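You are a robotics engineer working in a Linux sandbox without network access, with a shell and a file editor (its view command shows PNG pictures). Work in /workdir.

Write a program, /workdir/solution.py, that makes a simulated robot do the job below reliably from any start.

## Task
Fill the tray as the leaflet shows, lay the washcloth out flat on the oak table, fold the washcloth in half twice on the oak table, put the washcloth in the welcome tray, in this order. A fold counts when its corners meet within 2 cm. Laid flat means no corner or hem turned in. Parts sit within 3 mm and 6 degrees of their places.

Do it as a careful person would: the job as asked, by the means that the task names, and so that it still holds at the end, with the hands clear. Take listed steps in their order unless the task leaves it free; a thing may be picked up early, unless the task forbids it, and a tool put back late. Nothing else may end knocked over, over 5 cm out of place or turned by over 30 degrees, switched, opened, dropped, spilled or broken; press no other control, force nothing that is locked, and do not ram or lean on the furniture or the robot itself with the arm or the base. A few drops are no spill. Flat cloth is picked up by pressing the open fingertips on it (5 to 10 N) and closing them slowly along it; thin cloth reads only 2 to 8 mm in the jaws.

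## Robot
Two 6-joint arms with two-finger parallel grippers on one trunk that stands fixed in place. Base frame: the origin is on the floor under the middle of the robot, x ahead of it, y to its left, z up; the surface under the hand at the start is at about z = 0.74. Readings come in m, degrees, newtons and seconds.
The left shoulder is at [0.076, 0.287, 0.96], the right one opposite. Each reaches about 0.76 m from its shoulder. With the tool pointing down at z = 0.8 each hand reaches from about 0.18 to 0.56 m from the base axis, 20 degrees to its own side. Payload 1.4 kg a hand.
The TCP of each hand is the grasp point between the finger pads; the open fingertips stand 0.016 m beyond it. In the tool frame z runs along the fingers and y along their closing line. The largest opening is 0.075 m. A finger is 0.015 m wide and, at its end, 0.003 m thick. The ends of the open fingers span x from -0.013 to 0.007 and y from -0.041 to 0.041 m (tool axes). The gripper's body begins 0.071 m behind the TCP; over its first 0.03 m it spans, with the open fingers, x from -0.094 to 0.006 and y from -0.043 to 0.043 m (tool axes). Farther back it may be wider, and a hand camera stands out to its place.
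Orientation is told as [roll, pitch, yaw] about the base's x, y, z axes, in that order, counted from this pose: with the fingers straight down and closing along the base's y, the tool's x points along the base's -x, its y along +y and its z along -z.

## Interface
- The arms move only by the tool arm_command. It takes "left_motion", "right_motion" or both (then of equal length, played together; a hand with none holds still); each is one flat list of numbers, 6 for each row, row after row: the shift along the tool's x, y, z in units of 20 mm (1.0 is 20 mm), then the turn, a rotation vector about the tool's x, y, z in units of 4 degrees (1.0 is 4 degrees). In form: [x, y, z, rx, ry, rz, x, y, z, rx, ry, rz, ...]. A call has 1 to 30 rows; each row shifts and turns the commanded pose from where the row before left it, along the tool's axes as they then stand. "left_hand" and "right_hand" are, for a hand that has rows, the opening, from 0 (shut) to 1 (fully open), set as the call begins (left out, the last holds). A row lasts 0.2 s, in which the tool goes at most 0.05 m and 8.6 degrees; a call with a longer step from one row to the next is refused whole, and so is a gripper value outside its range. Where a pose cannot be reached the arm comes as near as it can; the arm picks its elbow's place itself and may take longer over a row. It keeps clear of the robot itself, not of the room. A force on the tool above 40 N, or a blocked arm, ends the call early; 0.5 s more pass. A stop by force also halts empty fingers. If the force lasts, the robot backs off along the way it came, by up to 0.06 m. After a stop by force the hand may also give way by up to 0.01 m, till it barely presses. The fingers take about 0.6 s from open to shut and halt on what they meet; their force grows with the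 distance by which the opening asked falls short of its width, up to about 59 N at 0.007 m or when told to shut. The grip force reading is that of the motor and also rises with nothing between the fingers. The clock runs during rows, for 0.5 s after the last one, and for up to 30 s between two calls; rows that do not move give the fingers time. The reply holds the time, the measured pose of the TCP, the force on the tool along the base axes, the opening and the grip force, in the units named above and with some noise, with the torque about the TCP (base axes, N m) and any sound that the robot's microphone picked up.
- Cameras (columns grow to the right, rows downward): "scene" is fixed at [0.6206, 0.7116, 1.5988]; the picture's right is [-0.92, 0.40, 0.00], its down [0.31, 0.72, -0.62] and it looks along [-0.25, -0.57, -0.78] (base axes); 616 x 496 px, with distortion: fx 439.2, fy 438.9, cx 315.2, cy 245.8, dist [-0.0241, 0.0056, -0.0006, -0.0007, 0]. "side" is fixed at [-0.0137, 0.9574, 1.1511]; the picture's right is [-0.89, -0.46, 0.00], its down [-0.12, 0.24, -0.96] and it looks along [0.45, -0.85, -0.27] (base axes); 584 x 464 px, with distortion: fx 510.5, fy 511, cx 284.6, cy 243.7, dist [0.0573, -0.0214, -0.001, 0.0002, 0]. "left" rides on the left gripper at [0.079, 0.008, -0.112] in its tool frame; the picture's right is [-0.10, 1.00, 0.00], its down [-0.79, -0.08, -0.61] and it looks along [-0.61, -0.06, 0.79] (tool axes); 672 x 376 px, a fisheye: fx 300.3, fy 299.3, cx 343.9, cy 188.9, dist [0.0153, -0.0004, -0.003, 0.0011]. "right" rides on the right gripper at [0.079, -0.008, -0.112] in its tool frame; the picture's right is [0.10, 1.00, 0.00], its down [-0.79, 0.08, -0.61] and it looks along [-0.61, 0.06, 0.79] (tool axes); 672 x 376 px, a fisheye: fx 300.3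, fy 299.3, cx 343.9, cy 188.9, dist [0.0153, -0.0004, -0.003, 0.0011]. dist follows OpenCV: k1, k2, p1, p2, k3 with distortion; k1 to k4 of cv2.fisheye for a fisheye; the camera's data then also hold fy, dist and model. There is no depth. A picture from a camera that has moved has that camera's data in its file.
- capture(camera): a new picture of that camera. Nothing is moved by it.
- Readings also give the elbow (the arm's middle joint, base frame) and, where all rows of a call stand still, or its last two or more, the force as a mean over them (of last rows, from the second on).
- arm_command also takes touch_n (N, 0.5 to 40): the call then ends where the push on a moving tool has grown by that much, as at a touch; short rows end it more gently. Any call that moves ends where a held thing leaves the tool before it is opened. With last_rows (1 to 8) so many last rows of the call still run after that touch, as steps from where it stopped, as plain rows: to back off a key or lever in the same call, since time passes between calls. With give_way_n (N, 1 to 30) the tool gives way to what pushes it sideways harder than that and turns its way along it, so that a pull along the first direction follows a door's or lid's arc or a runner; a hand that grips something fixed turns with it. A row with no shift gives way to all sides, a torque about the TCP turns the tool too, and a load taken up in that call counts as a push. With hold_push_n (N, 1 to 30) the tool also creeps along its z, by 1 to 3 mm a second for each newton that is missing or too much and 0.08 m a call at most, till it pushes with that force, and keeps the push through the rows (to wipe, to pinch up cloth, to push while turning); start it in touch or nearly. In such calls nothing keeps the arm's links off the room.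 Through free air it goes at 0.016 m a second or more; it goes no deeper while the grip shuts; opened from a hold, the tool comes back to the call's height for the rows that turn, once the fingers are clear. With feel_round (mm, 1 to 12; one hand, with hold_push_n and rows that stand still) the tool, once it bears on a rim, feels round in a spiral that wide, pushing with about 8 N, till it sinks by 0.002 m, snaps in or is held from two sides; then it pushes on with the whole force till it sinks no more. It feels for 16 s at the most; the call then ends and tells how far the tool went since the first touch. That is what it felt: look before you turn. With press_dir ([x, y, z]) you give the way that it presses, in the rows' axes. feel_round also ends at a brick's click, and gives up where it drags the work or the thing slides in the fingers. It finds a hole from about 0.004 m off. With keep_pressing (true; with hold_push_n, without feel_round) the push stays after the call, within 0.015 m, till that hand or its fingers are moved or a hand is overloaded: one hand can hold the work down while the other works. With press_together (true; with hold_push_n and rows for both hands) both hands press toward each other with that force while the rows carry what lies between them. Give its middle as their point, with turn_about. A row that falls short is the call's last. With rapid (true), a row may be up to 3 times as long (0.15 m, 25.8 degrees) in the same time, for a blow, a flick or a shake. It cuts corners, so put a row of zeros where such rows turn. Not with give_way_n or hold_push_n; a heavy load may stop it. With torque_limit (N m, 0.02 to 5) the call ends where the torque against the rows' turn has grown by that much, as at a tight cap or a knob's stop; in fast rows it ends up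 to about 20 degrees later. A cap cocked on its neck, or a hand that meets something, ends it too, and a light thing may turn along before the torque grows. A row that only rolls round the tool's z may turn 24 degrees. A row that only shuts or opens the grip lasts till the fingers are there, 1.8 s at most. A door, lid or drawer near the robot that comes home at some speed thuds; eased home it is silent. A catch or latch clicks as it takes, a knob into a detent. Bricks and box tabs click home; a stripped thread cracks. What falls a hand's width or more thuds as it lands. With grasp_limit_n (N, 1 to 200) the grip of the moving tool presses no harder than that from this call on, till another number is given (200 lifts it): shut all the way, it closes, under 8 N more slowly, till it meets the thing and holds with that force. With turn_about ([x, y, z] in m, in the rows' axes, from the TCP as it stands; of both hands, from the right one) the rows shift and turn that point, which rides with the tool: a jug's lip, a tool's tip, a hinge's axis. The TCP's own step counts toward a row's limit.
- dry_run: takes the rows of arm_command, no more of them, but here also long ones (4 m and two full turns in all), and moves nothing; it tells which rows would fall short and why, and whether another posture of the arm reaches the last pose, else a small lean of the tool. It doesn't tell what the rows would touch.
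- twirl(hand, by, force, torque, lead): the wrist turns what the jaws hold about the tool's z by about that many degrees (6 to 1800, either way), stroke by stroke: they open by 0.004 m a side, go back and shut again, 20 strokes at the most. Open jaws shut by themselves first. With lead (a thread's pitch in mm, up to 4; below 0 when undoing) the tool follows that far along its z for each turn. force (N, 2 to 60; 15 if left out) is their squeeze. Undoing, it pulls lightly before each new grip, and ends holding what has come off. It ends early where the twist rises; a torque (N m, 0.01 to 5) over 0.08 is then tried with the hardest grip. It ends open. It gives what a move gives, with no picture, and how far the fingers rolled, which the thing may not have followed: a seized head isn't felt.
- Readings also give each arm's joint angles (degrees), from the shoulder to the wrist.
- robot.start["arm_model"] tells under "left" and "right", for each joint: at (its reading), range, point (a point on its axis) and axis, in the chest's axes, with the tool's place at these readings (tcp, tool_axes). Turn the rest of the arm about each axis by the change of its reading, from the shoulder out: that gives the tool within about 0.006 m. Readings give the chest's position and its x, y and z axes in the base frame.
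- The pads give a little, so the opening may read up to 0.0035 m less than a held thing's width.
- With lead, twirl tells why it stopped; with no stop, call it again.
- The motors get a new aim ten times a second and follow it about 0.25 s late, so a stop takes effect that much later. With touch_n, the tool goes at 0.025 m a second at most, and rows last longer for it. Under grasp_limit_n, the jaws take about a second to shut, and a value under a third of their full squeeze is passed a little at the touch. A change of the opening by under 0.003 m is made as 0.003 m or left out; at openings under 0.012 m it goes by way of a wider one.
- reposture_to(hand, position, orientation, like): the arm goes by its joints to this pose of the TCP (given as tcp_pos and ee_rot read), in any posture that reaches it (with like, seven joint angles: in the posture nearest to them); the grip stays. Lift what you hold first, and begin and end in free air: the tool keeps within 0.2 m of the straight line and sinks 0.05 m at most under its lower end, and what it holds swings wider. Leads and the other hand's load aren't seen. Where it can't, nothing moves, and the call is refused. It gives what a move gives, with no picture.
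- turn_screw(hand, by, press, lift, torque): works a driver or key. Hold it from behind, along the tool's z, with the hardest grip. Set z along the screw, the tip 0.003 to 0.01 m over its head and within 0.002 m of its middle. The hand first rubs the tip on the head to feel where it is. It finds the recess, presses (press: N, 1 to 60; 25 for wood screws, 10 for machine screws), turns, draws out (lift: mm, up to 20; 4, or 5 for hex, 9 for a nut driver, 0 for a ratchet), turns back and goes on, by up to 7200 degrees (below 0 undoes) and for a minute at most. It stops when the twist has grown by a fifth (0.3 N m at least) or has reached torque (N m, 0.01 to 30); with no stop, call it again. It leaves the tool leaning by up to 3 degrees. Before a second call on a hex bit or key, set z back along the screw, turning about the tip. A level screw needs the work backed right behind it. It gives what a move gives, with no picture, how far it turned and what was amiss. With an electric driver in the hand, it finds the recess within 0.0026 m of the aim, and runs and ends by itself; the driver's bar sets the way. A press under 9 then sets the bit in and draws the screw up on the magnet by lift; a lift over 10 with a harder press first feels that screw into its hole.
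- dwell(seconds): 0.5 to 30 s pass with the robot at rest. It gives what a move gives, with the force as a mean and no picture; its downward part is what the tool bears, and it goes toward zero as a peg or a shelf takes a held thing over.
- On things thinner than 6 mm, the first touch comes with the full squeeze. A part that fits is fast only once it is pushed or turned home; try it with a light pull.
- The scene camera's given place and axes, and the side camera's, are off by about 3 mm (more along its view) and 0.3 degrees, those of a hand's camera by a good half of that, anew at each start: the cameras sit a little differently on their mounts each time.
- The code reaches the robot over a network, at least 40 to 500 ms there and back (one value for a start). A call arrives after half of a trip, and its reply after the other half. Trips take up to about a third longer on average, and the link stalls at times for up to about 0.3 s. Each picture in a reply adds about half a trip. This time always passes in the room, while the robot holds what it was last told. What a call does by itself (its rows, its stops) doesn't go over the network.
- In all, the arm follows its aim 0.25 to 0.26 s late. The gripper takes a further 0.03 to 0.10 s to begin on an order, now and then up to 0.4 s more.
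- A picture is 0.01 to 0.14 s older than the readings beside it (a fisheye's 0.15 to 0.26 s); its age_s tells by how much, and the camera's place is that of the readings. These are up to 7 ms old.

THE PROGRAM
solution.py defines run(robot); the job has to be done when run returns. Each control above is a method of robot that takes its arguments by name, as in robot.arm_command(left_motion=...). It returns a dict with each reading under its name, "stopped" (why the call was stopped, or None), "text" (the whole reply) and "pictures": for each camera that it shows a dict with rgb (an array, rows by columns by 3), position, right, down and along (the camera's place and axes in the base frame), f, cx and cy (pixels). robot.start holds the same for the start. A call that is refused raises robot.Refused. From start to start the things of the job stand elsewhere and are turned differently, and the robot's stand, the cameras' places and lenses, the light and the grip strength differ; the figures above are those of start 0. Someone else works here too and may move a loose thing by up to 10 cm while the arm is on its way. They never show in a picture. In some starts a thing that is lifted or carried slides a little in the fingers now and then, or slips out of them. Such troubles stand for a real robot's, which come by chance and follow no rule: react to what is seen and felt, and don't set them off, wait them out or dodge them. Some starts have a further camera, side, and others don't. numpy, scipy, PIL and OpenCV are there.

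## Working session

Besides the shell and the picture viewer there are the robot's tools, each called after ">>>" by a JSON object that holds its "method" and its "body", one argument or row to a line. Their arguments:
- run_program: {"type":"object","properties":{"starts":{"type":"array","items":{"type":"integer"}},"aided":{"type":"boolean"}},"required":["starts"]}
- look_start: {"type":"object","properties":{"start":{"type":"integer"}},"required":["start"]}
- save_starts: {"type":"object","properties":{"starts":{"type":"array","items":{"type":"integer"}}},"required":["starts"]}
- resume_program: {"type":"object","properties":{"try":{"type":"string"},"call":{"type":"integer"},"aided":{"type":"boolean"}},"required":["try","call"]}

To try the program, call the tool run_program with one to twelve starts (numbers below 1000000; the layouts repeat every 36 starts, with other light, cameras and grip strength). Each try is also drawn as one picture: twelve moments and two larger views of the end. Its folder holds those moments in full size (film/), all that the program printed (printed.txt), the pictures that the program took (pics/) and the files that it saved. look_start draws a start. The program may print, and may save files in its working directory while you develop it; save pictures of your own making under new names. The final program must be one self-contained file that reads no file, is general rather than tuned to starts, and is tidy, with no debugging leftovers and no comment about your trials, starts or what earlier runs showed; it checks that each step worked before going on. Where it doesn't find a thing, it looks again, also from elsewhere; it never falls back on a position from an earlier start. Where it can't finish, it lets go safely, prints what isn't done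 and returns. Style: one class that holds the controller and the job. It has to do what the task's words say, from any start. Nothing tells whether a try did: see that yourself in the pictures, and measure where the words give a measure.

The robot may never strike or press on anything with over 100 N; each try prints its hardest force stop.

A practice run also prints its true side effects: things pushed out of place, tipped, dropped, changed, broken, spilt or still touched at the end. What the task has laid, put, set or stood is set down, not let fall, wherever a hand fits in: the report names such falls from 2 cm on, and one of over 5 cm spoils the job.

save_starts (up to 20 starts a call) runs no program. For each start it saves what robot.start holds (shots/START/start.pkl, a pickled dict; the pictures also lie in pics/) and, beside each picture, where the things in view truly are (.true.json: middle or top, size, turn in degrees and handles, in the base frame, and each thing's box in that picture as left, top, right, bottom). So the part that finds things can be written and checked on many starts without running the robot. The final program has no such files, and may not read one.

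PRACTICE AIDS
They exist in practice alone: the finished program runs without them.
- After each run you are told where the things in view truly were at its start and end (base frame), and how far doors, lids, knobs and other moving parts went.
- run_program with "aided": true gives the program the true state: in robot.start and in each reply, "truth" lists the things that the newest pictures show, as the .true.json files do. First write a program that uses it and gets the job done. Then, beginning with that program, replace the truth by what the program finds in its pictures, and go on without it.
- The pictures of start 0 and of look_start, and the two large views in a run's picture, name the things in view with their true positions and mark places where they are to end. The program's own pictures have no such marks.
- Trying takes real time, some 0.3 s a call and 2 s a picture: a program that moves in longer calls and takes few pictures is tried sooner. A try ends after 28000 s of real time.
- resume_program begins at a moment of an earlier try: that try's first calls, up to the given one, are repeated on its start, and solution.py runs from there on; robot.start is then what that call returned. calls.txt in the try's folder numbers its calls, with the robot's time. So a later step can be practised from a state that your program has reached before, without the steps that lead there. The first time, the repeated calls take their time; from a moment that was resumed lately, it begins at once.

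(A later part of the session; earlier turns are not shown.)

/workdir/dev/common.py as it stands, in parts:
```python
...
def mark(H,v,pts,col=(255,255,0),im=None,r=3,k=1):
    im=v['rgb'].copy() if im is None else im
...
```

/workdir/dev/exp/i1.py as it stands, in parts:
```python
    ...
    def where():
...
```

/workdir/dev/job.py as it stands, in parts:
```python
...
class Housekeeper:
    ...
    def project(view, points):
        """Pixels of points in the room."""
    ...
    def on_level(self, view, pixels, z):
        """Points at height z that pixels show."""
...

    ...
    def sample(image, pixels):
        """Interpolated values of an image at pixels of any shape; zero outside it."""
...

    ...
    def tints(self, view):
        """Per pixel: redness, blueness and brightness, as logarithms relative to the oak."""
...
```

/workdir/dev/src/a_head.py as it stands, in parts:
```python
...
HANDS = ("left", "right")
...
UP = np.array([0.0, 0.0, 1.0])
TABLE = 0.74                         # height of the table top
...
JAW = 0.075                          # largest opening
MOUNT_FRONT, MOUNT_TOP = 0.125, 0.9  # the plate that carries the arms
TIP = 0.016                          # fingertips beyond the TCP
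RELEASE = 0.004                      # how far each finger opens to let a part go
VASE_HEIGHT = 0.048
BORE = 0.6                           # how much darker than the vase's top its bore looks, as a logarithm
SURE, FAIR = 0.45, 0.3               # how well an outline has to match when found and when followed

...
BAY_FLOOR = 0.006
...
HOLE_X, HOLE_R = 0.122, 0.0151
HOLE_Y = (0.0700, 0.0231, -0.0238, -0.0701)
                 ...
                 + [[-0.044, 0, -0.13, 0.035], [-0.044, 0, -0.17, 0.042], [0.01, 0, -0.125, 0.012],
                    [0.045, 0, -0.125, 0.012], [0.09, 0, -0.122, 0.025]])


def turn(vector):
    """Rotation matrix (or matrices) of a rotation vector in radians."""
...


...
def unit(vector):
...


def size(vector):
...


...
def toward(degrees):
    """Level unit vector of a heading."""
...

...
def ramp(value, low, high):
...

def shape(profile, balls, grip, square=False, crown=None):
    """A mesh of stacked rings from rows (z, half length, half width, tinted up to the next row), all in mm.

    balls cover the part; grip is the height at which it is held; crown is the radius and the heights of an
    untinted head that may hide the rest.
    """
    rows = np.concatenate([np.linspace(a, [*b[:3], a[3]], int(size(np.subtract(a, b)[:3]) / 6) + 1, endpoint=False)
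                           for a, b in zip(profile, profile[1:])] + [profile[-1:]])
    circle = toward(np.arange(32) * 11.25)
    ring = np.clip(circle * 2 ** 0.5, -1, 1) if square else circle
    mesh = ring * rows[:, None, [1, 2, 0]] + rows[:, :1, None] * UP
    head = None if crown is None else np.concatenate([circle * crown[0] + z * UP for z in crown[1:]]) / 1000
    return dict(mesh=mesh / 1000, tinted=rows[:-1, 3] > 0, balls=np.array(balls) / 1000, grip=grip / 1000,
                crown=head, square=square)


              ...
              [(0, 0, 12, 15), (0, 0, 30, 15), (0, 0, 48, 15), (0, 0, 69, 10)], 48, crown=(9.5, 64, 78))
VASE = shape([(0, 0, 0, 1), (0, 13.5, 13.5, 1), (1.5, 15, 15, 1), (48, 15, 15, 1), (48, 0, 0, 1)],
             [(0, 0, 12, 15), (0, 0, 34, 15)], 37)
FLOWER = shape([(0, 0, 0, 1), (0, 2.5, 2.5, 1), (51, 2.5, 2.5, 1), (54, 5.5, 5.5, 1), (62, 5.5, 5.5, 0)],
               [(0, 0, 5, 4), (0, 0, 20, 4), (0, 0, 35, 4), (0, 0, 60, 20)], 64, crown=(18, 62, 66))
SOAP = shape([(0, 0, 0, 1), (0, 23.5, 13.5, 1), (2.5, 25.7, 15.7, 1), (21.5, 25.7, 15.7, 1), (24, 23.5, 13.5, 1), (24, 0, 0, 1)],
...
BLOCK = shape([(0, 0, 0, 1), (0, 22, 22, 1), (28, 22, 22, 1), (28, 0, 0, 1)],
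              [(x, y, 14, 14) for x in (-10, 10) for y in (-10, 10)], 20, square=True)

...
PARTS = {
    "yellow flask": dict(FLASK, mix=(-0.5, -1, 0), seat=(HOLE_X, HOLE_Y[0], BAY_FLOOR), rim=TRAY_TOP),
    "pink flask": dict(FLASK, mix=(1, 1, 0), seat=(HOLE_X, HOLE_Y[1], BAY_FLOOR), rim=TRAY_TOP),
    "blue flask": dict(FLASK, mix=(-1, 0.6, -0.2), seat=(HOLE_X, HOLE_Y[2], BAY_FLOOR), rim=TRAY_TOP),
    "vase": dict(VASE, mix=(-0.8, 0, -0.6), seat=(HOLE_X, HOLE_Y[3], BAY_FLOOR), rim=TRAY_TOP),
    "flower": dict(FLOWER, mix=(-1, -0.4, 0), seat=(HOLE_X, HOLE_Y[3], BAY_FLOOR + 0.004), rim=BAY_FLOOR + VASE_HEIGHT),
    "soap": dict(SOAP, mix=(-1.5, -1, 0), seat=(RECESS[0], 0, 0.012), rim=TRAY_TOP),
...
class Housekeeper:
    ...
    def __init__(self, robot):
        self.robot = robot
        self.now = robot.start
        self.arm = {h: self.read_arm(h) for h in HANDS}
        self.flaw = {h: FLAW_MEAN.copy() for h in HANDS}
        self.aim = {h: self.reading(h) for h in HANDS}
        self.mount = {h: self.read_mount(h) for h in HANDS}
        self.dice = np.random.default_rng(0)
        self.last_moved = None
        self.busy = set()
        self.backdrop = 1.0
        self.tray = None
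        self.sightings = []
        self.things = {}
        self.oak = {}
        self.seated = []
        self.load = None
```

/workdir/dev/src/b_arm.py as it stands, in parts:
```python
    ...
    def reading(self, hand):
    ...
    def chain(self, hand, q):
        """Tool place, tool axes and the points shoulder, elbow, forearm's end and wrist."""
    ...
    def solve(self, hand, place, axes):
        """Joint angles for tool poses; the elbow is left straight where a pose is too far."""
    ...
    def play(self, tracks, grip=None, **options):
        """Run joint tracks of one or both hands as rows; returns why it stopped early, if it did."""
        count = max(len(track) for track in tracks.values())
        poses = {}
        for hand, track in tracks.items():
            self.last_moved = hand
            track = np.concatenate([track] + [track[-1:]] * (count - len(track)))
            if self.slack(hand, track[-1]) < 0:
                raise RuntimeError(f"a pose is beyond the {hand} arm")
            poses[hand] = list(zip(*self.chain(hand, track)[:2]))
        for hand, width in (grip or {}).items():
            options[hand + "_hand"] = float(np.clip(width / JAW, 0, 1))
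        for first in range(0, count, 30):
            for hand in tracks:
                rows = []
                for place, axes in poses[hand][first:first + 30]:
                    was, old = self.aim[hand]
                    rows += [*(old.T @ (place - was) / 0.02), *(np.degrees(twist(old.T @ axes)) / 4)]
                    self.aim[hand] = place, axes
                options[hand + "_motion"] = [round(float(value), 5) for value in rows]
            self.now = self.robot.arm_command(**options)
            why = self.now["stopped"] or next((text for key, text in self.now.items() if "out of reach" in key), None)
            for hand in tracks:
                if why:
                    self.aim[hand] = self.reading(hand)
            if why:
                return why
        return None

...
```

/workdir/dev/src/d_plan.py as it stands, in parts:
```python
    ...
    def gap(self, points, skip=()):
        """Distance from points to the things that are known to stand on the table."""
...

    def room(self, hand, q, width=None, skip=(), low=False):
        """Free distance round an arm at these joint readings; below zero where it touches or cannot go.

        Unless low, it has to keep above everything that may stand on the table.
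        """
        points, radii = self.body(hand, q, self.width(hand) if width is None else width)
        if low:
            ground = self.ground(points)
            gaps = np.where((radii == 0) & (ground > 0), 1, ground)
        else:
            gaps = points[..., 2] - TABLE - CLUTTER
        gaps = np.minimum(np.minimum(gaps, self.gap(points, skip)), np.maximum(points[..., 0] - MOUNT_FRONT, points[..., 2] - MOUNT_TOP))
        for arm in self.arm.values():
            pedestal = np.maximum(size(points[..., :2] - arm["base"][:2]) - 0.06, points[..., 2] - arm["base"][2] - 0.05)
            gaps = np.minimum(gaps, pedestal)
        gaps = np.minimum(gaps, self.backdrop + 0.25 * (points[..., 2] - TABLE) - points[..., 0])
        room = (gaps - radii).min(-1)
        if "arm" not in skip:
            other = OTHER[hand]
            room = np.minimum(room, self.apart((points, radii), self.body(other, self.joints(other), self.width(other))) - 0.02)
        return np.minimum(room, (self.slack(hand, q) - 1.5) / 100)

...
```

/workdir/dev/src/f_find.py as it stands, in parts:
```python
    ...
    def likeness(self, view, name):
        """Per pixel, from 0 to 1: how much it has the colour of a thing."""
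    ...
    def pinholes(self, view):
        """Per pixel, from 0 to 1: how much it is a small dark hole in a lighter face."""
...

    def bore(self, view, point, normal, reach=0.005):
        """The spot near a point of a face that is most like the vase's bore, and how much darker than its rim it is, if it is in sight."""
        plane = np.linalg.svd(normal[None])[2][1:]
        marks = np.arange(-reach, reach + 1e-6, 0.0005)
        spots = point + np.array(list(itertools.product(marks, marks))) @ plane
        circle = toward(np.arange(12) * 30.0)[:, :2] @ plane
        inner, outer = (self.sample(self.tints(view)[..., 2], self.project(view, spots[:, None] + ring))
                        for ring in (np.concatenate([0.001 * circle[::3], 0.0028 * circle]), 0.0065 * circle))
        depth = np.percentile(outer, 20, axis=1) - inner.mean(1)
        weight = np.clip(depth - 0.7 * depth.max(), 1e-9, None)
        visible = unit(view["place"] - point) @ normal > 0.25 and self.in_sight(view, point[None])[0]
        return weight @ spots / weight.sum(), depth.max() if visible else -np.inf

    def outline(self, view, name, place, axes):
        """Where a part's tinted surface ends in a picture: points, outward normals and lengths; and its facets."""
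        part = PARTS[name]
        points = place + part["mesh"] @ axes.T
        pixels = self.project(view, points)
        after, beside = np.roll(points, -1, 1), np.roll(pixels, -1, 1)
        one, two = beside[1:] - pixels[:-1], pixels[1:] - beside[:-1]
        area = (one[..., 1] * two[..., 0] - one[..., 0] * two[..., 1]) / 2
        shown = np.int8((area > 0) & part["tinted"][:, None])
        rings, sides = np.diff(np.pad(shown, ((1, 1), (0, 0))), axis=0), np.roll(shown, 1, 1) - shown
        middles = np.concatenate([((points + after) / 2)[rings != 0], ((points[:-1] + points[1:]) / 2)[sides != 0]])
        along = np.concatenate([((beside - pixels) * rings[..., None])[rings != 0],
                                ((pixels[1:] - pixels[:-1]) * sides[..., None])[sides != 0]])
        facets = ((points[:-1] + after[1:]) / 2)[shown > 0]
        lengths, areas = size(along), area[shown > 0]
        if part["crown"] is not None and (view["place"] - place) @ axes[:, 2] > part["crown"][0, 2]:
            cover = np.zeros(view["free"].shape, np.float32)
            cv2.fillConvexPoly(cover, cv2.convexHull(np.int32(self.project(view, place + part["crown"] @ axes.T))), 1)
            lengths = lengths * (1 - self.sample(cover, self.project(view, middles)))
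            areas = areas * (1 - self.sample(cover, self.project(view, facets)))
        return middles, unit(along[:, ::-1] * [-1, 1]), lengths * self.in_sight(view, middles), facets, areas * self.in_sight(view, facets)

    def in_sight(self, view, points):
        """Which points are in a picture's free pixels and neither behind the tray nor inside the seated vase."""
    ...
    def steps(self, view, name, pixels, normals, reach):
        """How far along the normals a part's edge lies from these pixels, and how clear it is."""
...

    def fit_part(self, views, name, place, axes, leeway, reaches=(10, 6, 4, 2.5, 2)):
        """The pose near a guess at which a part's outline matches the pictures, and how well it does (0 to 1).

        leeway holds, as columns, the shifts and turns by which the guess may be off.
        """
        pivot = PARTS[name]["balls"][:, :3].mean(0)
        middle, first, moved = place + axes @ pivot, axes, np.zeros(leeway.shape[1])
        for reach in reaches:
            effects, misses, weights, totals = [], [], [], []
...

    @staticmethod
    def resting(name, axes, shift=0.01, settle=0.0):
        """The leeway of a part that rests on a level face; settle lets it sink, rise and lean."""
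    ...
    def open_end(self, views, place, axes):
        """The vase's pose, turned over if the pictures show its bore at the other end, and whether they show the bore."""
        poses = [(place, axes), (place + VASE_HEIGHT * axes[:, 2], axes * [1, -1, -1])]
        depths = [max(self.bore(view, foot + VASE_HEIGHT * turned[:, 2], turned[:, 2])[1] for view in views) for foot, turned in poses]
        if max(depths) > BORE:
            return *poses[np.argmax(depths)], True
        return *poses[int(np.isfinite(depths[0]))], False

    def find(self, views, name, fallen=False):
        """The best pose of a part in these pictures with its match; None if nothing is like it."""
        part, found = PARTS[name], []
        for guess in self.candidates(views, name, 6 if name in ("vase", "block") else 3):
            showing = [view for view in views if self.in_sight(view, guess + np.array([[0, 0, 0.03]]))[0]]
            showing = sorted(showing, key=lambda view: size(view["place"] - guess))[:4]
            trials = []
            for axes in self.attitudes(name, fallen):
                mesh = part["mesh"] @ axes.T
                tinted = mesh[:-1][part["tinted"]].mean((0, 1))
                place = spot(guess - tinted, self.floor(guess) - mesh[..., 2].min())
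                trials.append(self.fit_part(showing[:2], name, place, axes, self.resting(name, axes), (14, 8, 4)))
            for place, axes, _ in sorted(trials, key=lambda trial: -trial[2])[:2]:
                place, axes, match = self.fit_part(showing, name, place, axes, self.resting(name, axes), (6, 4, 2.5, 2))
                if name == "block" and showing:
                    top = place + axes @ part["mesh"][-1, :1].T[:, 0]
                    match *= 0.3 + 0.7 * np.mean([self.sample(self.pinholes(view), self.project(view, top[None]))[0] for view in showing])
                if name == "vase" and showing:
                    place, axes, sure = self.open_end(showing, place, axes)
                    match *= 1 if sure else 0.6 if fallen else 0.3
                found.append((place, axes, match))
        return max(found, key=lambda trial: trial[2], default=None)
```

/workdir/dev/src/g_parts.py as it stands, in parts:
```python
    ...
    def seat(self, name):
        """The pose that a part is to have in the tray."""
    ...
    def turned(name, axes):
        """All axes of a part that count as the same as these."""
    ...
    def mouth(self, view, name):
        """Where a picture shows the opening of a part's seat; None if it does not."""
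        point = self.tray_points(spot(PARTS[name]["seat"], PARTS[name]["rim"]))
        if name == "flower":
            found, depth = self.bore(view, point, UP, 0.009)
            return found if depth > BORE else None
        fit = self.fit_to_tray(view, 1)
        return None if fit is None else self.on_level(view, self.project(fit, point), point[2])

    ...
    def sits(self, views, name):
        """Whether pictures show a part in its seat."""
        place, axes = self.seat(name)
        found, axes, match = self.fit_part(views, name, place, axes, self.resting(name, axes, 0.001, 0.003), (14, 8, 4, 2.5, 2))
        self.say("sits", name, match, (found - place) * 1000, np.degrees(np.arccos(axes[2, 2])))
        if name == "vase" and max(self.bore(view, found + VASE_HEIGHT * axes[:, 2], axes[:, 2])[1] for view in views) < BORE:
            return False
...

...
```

```bash
cd /workdir/dev; python3 - <<'E'
p='src/a_head.py'; s=open(p).read()
s=s.replace("MOUNT_FRONT, MOUNT_TOP = 0.125, 0.9  # the plate that carries the arms\n","PLATE = (0.16, 0.433, 0.861)         # front, half width and top of the plate that carries the arms\n")
s=s.replace("BORE = 0.6                           # how much darker than the vase's top its bore looks, as a logarithm\n","MARKED = 0.5                         # how much a mark stands out from its rim at the least, as a logarithm\n")
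s=s.replace('''                    [0.045, 0, -0.125, 0.012], [0.09, 0, -0.122, 0.025]])
''','''                    [0.045, 0, -0.125, 0.012], [0.09, 0, -0.122, 0.025]])
GUARD = 0.004 + np.repeat([0, 0.027, 0.01, 0, -0.008], [30, 9, 2, 3, 5])  # what the robot keeps between these and its body
''')
s=s.replace("def shape(profile, balls, grip, square=False, crown=None):","def shape(profile, balls, grip, square=False, crown=None, mark=None):")
s=s.replace("    untinted head that may hide the rest.\n","    untinted head that may hide the rest; mark is the height and radius of a round spot on top, and the tint it lacks.\n")
s=s.replace("crown=head, square=square)","crown=head, square=square, mark=mark and (mark[0] / 1000, mark[1] / 1000, mark[2]))")
s=s.replace("(0, 13.5, 13.5, 1), (1.5, 15, 15, 1),","(0, 12.5, 12.5, 1), (2.5, 15, 15, 1),")
s=s.replace("(0, 0, 34, 15)], 37)","(0, 0, 34, 15)], 37, mark=(48, 4.8, 2))")
s=s.replace("64, crown=(18, 62, 66))","64, crown=(18, 62, 66), mark=(64.5, 3.1, 1))")
s=s.replace("for y in (-10, 10)], 20, square=True)","for y in (-10, 10)], 20, square=True, mark=(28, 3, 2))")
s=s.replace("seat=(HOLE_X, HOLE_Y[3], BAY_FLOOR + 0.004)","seat=(HOLE_X, HOLE_Y[3], BAY_FLOOR + 0.012)")
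s=s.replace("        self.busy = set()\n","        self.busy = set()\n        self.shunned = {hand: [] for hand in HANDS}\n")
open(p,'w').write(s)

p='src/b_arm.py'; s=open(p).read()
s=s.replace('''            for hand in tracks:
                if why:
                    self.aim[hand] = self.reading(hand)
            if why:
''','''            for hand in tracks:
                if any(key.startswith(hand + " hand out of reach") for key in self.now):
                    self.shunned[hand].append(self.solve(hand, *self.aim[hand]))
                if why:
                    self.aim[hand] = self.reading(hand)
            if why:
''')
open(p,'w').write(s)

p='src/d_plan.py'; s=open(p).read()
a=s.index("        gaps = np.minimum(np.minimum(gaps, self.gap(points, skip))"); b=s.index('''        if "arm" not in skip:''')
s=s[:a]+'''        gaps = np.minimum(gaps, self.gap(points, skip))
        gaps = np.minimum(gaps, self.backdrop + 0.25 * (points[..., 2] - TABLE) - points[..., 0])
        room = (np.minimum(gaps, self.trunk(hand, q, points) - GUARD) - radii).min(-1)
        for posture in self.shunned[hand]:
            room = np.where(abs(q - posture)[..., :5].max(-1) < 0.1, -1, room)
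'''+s[b:]
s=s.replace('''    def room(self''','''    def trunk(self, hand, q, points):
        """Distance from the points of an arm's body to the robot's plate and pole, and from its hand to its upper arm."""
        x, y, z = np.moveaxis(points, -1, 0)
        beyond = np.stack([x, abs(y), z], -1) - PLATE
        gaps = np.minimum(size(np.clip(beyond, 0, None)) + np.minimum(beyond.max(-1), 0), np.hypot(x, y) - 0.01)
        shoulder, elbow = (joint[..., None, :] for joint in self.chain(hand, q)[2][:2])
        along = np.clip(((points - shoulder) * unit(elbow - shoulder)).sum(-1, keepdims=True), 0, self.arm[hand]["upper"])
        base = self.arm[hand]["base"]
        own = np.minimum(size(points - shoulder - along * unit(elbow - shoulder)) - 0.035,
                         np.maximum(size(points[..., :2] - base[:2]) - 0.06, z - base[2] - 0.02))
        own[..., -5:] = 1
        return np.minimum(gaps, own)

    def room(self''')
open(p,'w').write(s)

p='src/f_find.py'; s=open(p).read()
a=s.index("    def bore(self"); b=s.index("    def outline(self")
s=s[:a]+'''    def mark(self, view, name, place, axes, reach):
        """A part's mark: its point, the shift in pixels at which a picture shows it, and how it stands out (-inf if out of sight)."""
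        height, radius, tint = PARTS[name]["mark"]
        point = place + height * axes[:, 2]
        sight = unit(view["place"] - point)
        if sight @ axes[:, 2] < 0.15 or not self.in_sight(view, point[None])[0]:
            return point, np.zeros(2), -np.inf
        circle = radius * toward(np.arange(12) * 30.0)[:, :2] @ np.linalg.svd([sight if name == "flower" else axes[:, 2]])[2][1:]
        marks = np.linspace(-reach, reach, 2 * int(min(2 * reach, 16)) + 1)
        shifts = np.stack(np.meshgrid(marks, marks), -1).reshape(-1, 1, 2)
        image = np.ascontiguousarray(self.tints(view)[..., tint])
        inner, outer = (self.sample(image, self.project(view, point + ring) + shifts)
                        for ring in (np.concatenate([0.2 * circle[::3], 0.6 * circle]), 1.5 * circle))
        depth = np.partition(outer, 2, axis=1)[:, 2] - inner.mean(1)
        weight = np.clip(depth - 0.6 * depth.max(), 1e-9, None) * (size(shifts[:, 0] - shifts[depth.argmax()]) < 5)
        return point, weight @ shifts[:, 0] / weight.sum(), depth.max()

'''+s[b:]
a=s.index("    def fit_part(self"); b=s.index("    @staticmethod\n    def resting")
s=s[:a]+'''    def evidence(self, view, name, place, axes, reach):
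        """Points of a part's outline and mark, directions in the picture, how far off they show, their sizes and clearness."""
        points, normals, lengths = self.outline(view, name, place, axes)[:3]
        miss = strength = np.zeros(len(points))
        if lengths.sum() > 10:
            miss, strength = self.steps(view, name, self.project(view, points), normals, reach)
        rows = [(points, normals, miss, np.minimum(lengths, 8), ramp(strength, 0.02, 0.08))]
        if PARTS[name]["mark"]:
            point, shift, depth = self.mark(view, name, place, axes, reach)
            if np.isfinite(depth):
                rows.append(([point] * 2, np.eye(2), shift, np.full(2, 6 / size(point - view["place"])), np.full(2, ramp(depth, 0.2, MARKED))))
        return [np.concatenate(column) for column in zip(*rows)]

    def fit_part(self, views, name, place, axes, leeway, reaches=(10, 6, 4, 2.5, 2)):
        """The pose near a guess at which a part's outline matches the pictures, and how well it does (0 to 1).

        leeway holds, as columns, the shifts and turns by which the guess may be off.
        """
        pivot = PARTS[name]["balls"][:, :3].mean(0)
        middle, first, moved = place + axes @ pivot, axes, np.zeros(leeway.shape[1])
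        if not views:
            return place, axes, 0.0
        for reach in reaches:
            rows = []
            for view in views:
                points, normals, miss, lengths, clear = self.evidence(view, name, place, axes, reach)
                shifts = leeway[:3].T[:, None] + np.cross(leeway[3:].T[:, None], points - place - axes @ pivot)
                effect = ((self.project(view, points + 0.01 * shifts) - self.project(view, points)) * normals).sum(-1).T / 0.01
                rows.append((effect, miss, lengths, lengths * clear))
            effect, miss, lengths, weight = (np.concatenate(column) for column in zip(*rows))
            trust = weight
            for _ in range(4):
                change = np.linalg.solve(effect.T @ (effect * trust[:, None] / 8) + np.eye(len(moved)), effect.T @ (trust * miss / 8) - moved)
                rest = miss - effect @ change
                trust = weight / (1 + (3 * rest / reach) ** 2)
            moved += change
            axes = turn(leeway[3:] @ moved) @ first
            place = middle + leeway[:3] @ moved - axes @ pivot
        filled = np.array([18.0, 30.0])
        for view in views:
            facets, areas = self.outline(view, name, place, axes)[3:]
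            if len(facets):
                filled += areas @ self.sample(self.likeness(view, name), self.project(view, facets)), areas.sum()
        return place, axes, float(weight @ ramp(abs(rest), 1.6, 0.8) / max(lengths.sum(), 40) * ramp(filled[0] / filled[1], 0.1, 0.6))

'''+s[b:]
s=s.replace('''        depths = [max(self.bore(view, foot + VASE_HEIGHT * turned[:, 2], turned[:, 2])[1] for view in views) for foot, turned in poses]
        if max(depths) > BORE:''','''        depths = [max(self.mark(view, "vase", *pose, 6)[2] for view in views) for pose in poses]
        if max(depths) > MARKED:''')
s=s.replace('''                if name == "block" and showing:
                    top = place + axes @ part["mesh"][-1, :1].T[:, 0]
                    match *= 0.3 + 0.7 * np.mean([self.sample(self.pinholes(view), self.project(view, top[None]))[0] for view in showing])
''','''                if name == "block" and showing:
                    match *= 0.3 + 0.7 * ramp(max(self.mark(view, name, place, axes, 2)[2] for view in showing), 0.2, MARKED)
''')
open(p,'w').write(s)
p='src/g_parts.py'; s=open(p).read()
s=s.replace('''            found, depth = self.bore(view, point, UP, 0.009)
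            return found if depth > BORE else None
''','''            _, shift, depth = self.mark(view, "vase", *self.seat("vase"), 2.5 / size(point - view["place"]))
            return self.on_level(view, self.project(view, point) + shift, point[2]) if depth > MARKED else None
''')
s=s.replace('''max(self.bore(view, found + VASE_HEIGHT * axes[:, 2], axes[:, 2])[1] for view in views) < BORE''','''max(self.mark(view, name, found, axes, 4)[2] for view in views) < MARKED''')
open(p,'w').write(s)
E
python3 build.py; cat t19.py
```

```text
from common import *; from job import *
import time,sys
NAMES={'yellow flask':'monoi flask','pink flask':'lotion flask','blue flask':'bath salts flask','vase':'bud vase','flower':'tiare flower','soap':'guest soap','block':'flower block'}
HALF={'vase':.024,'flower':.0335,'soap':.012,'block':.014}
def draw(H,v,name,place,axes,k=None,S=220):
    pts,nor,L=H.outline(v,name,place,axes)[:3]
    c=place+axes[:,2]*HALF.get(name,.039); p=H.project(v,c); k=k or size(c-v['place'])/.3*2
    im=cv2.warpAffine((255*(v['rgb']/255.)**.7).astype(np.uint8),np.array([[-k,0,S/2+k*p[0]],[0,-k,S/2+k*p[1]]]),(S,S),flags=cv2.INTER_CUBIC)
    for q,n,l in zip(H.project(v,pts),nor,L):
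        if l>0:
            a=S/2+k*(p-q); cv2.line(im,tuple(np.int32(a*16)),tuple(np.int32((a-n*3)*16)),(0,255,255),1,cv2.LINE_AA,4)
    return im
if __name__=='__main__':
  ims=[]
  for s in (0,21,24,15):
    R=Run(f'005_start{s}');H=R.H;T=truth(s)
    V=R.views(lambda e:e['camera'] in HANDS and e['tag'] in sys.argv[1].split(','),True)
    for v in V: H.tints(v)
    for n,tn in NAMES.items():
        t=time.time(); f=H.find(V,n)
        if f is None: print(s,n,None); ims.append(np.zeros((220,220,3),np.uint8)); continue
        c=f[0]+f[1][:,2]*HALF.get(n,.039)
        print(s,n,'match %.2f'%f[2],'err',((c-R.own(T[tn]['centre']))*1000).round(1) if tn in T else c,'yaw %.0f %s'%(heading(f[1][:,2] if n=='flower' else f[1][:,0]),T.get(tn,{}).get('yaw')),'%.1fs'%(time.time()-t))
        v=min([v for v in V if H.in_sight(v,c[None])[0]] or V,key=lambda v:size(v['place']-c))
        ims.append(draw(H,v,n,*f[:2]))
  save('a.png',grid(ims,7))
```

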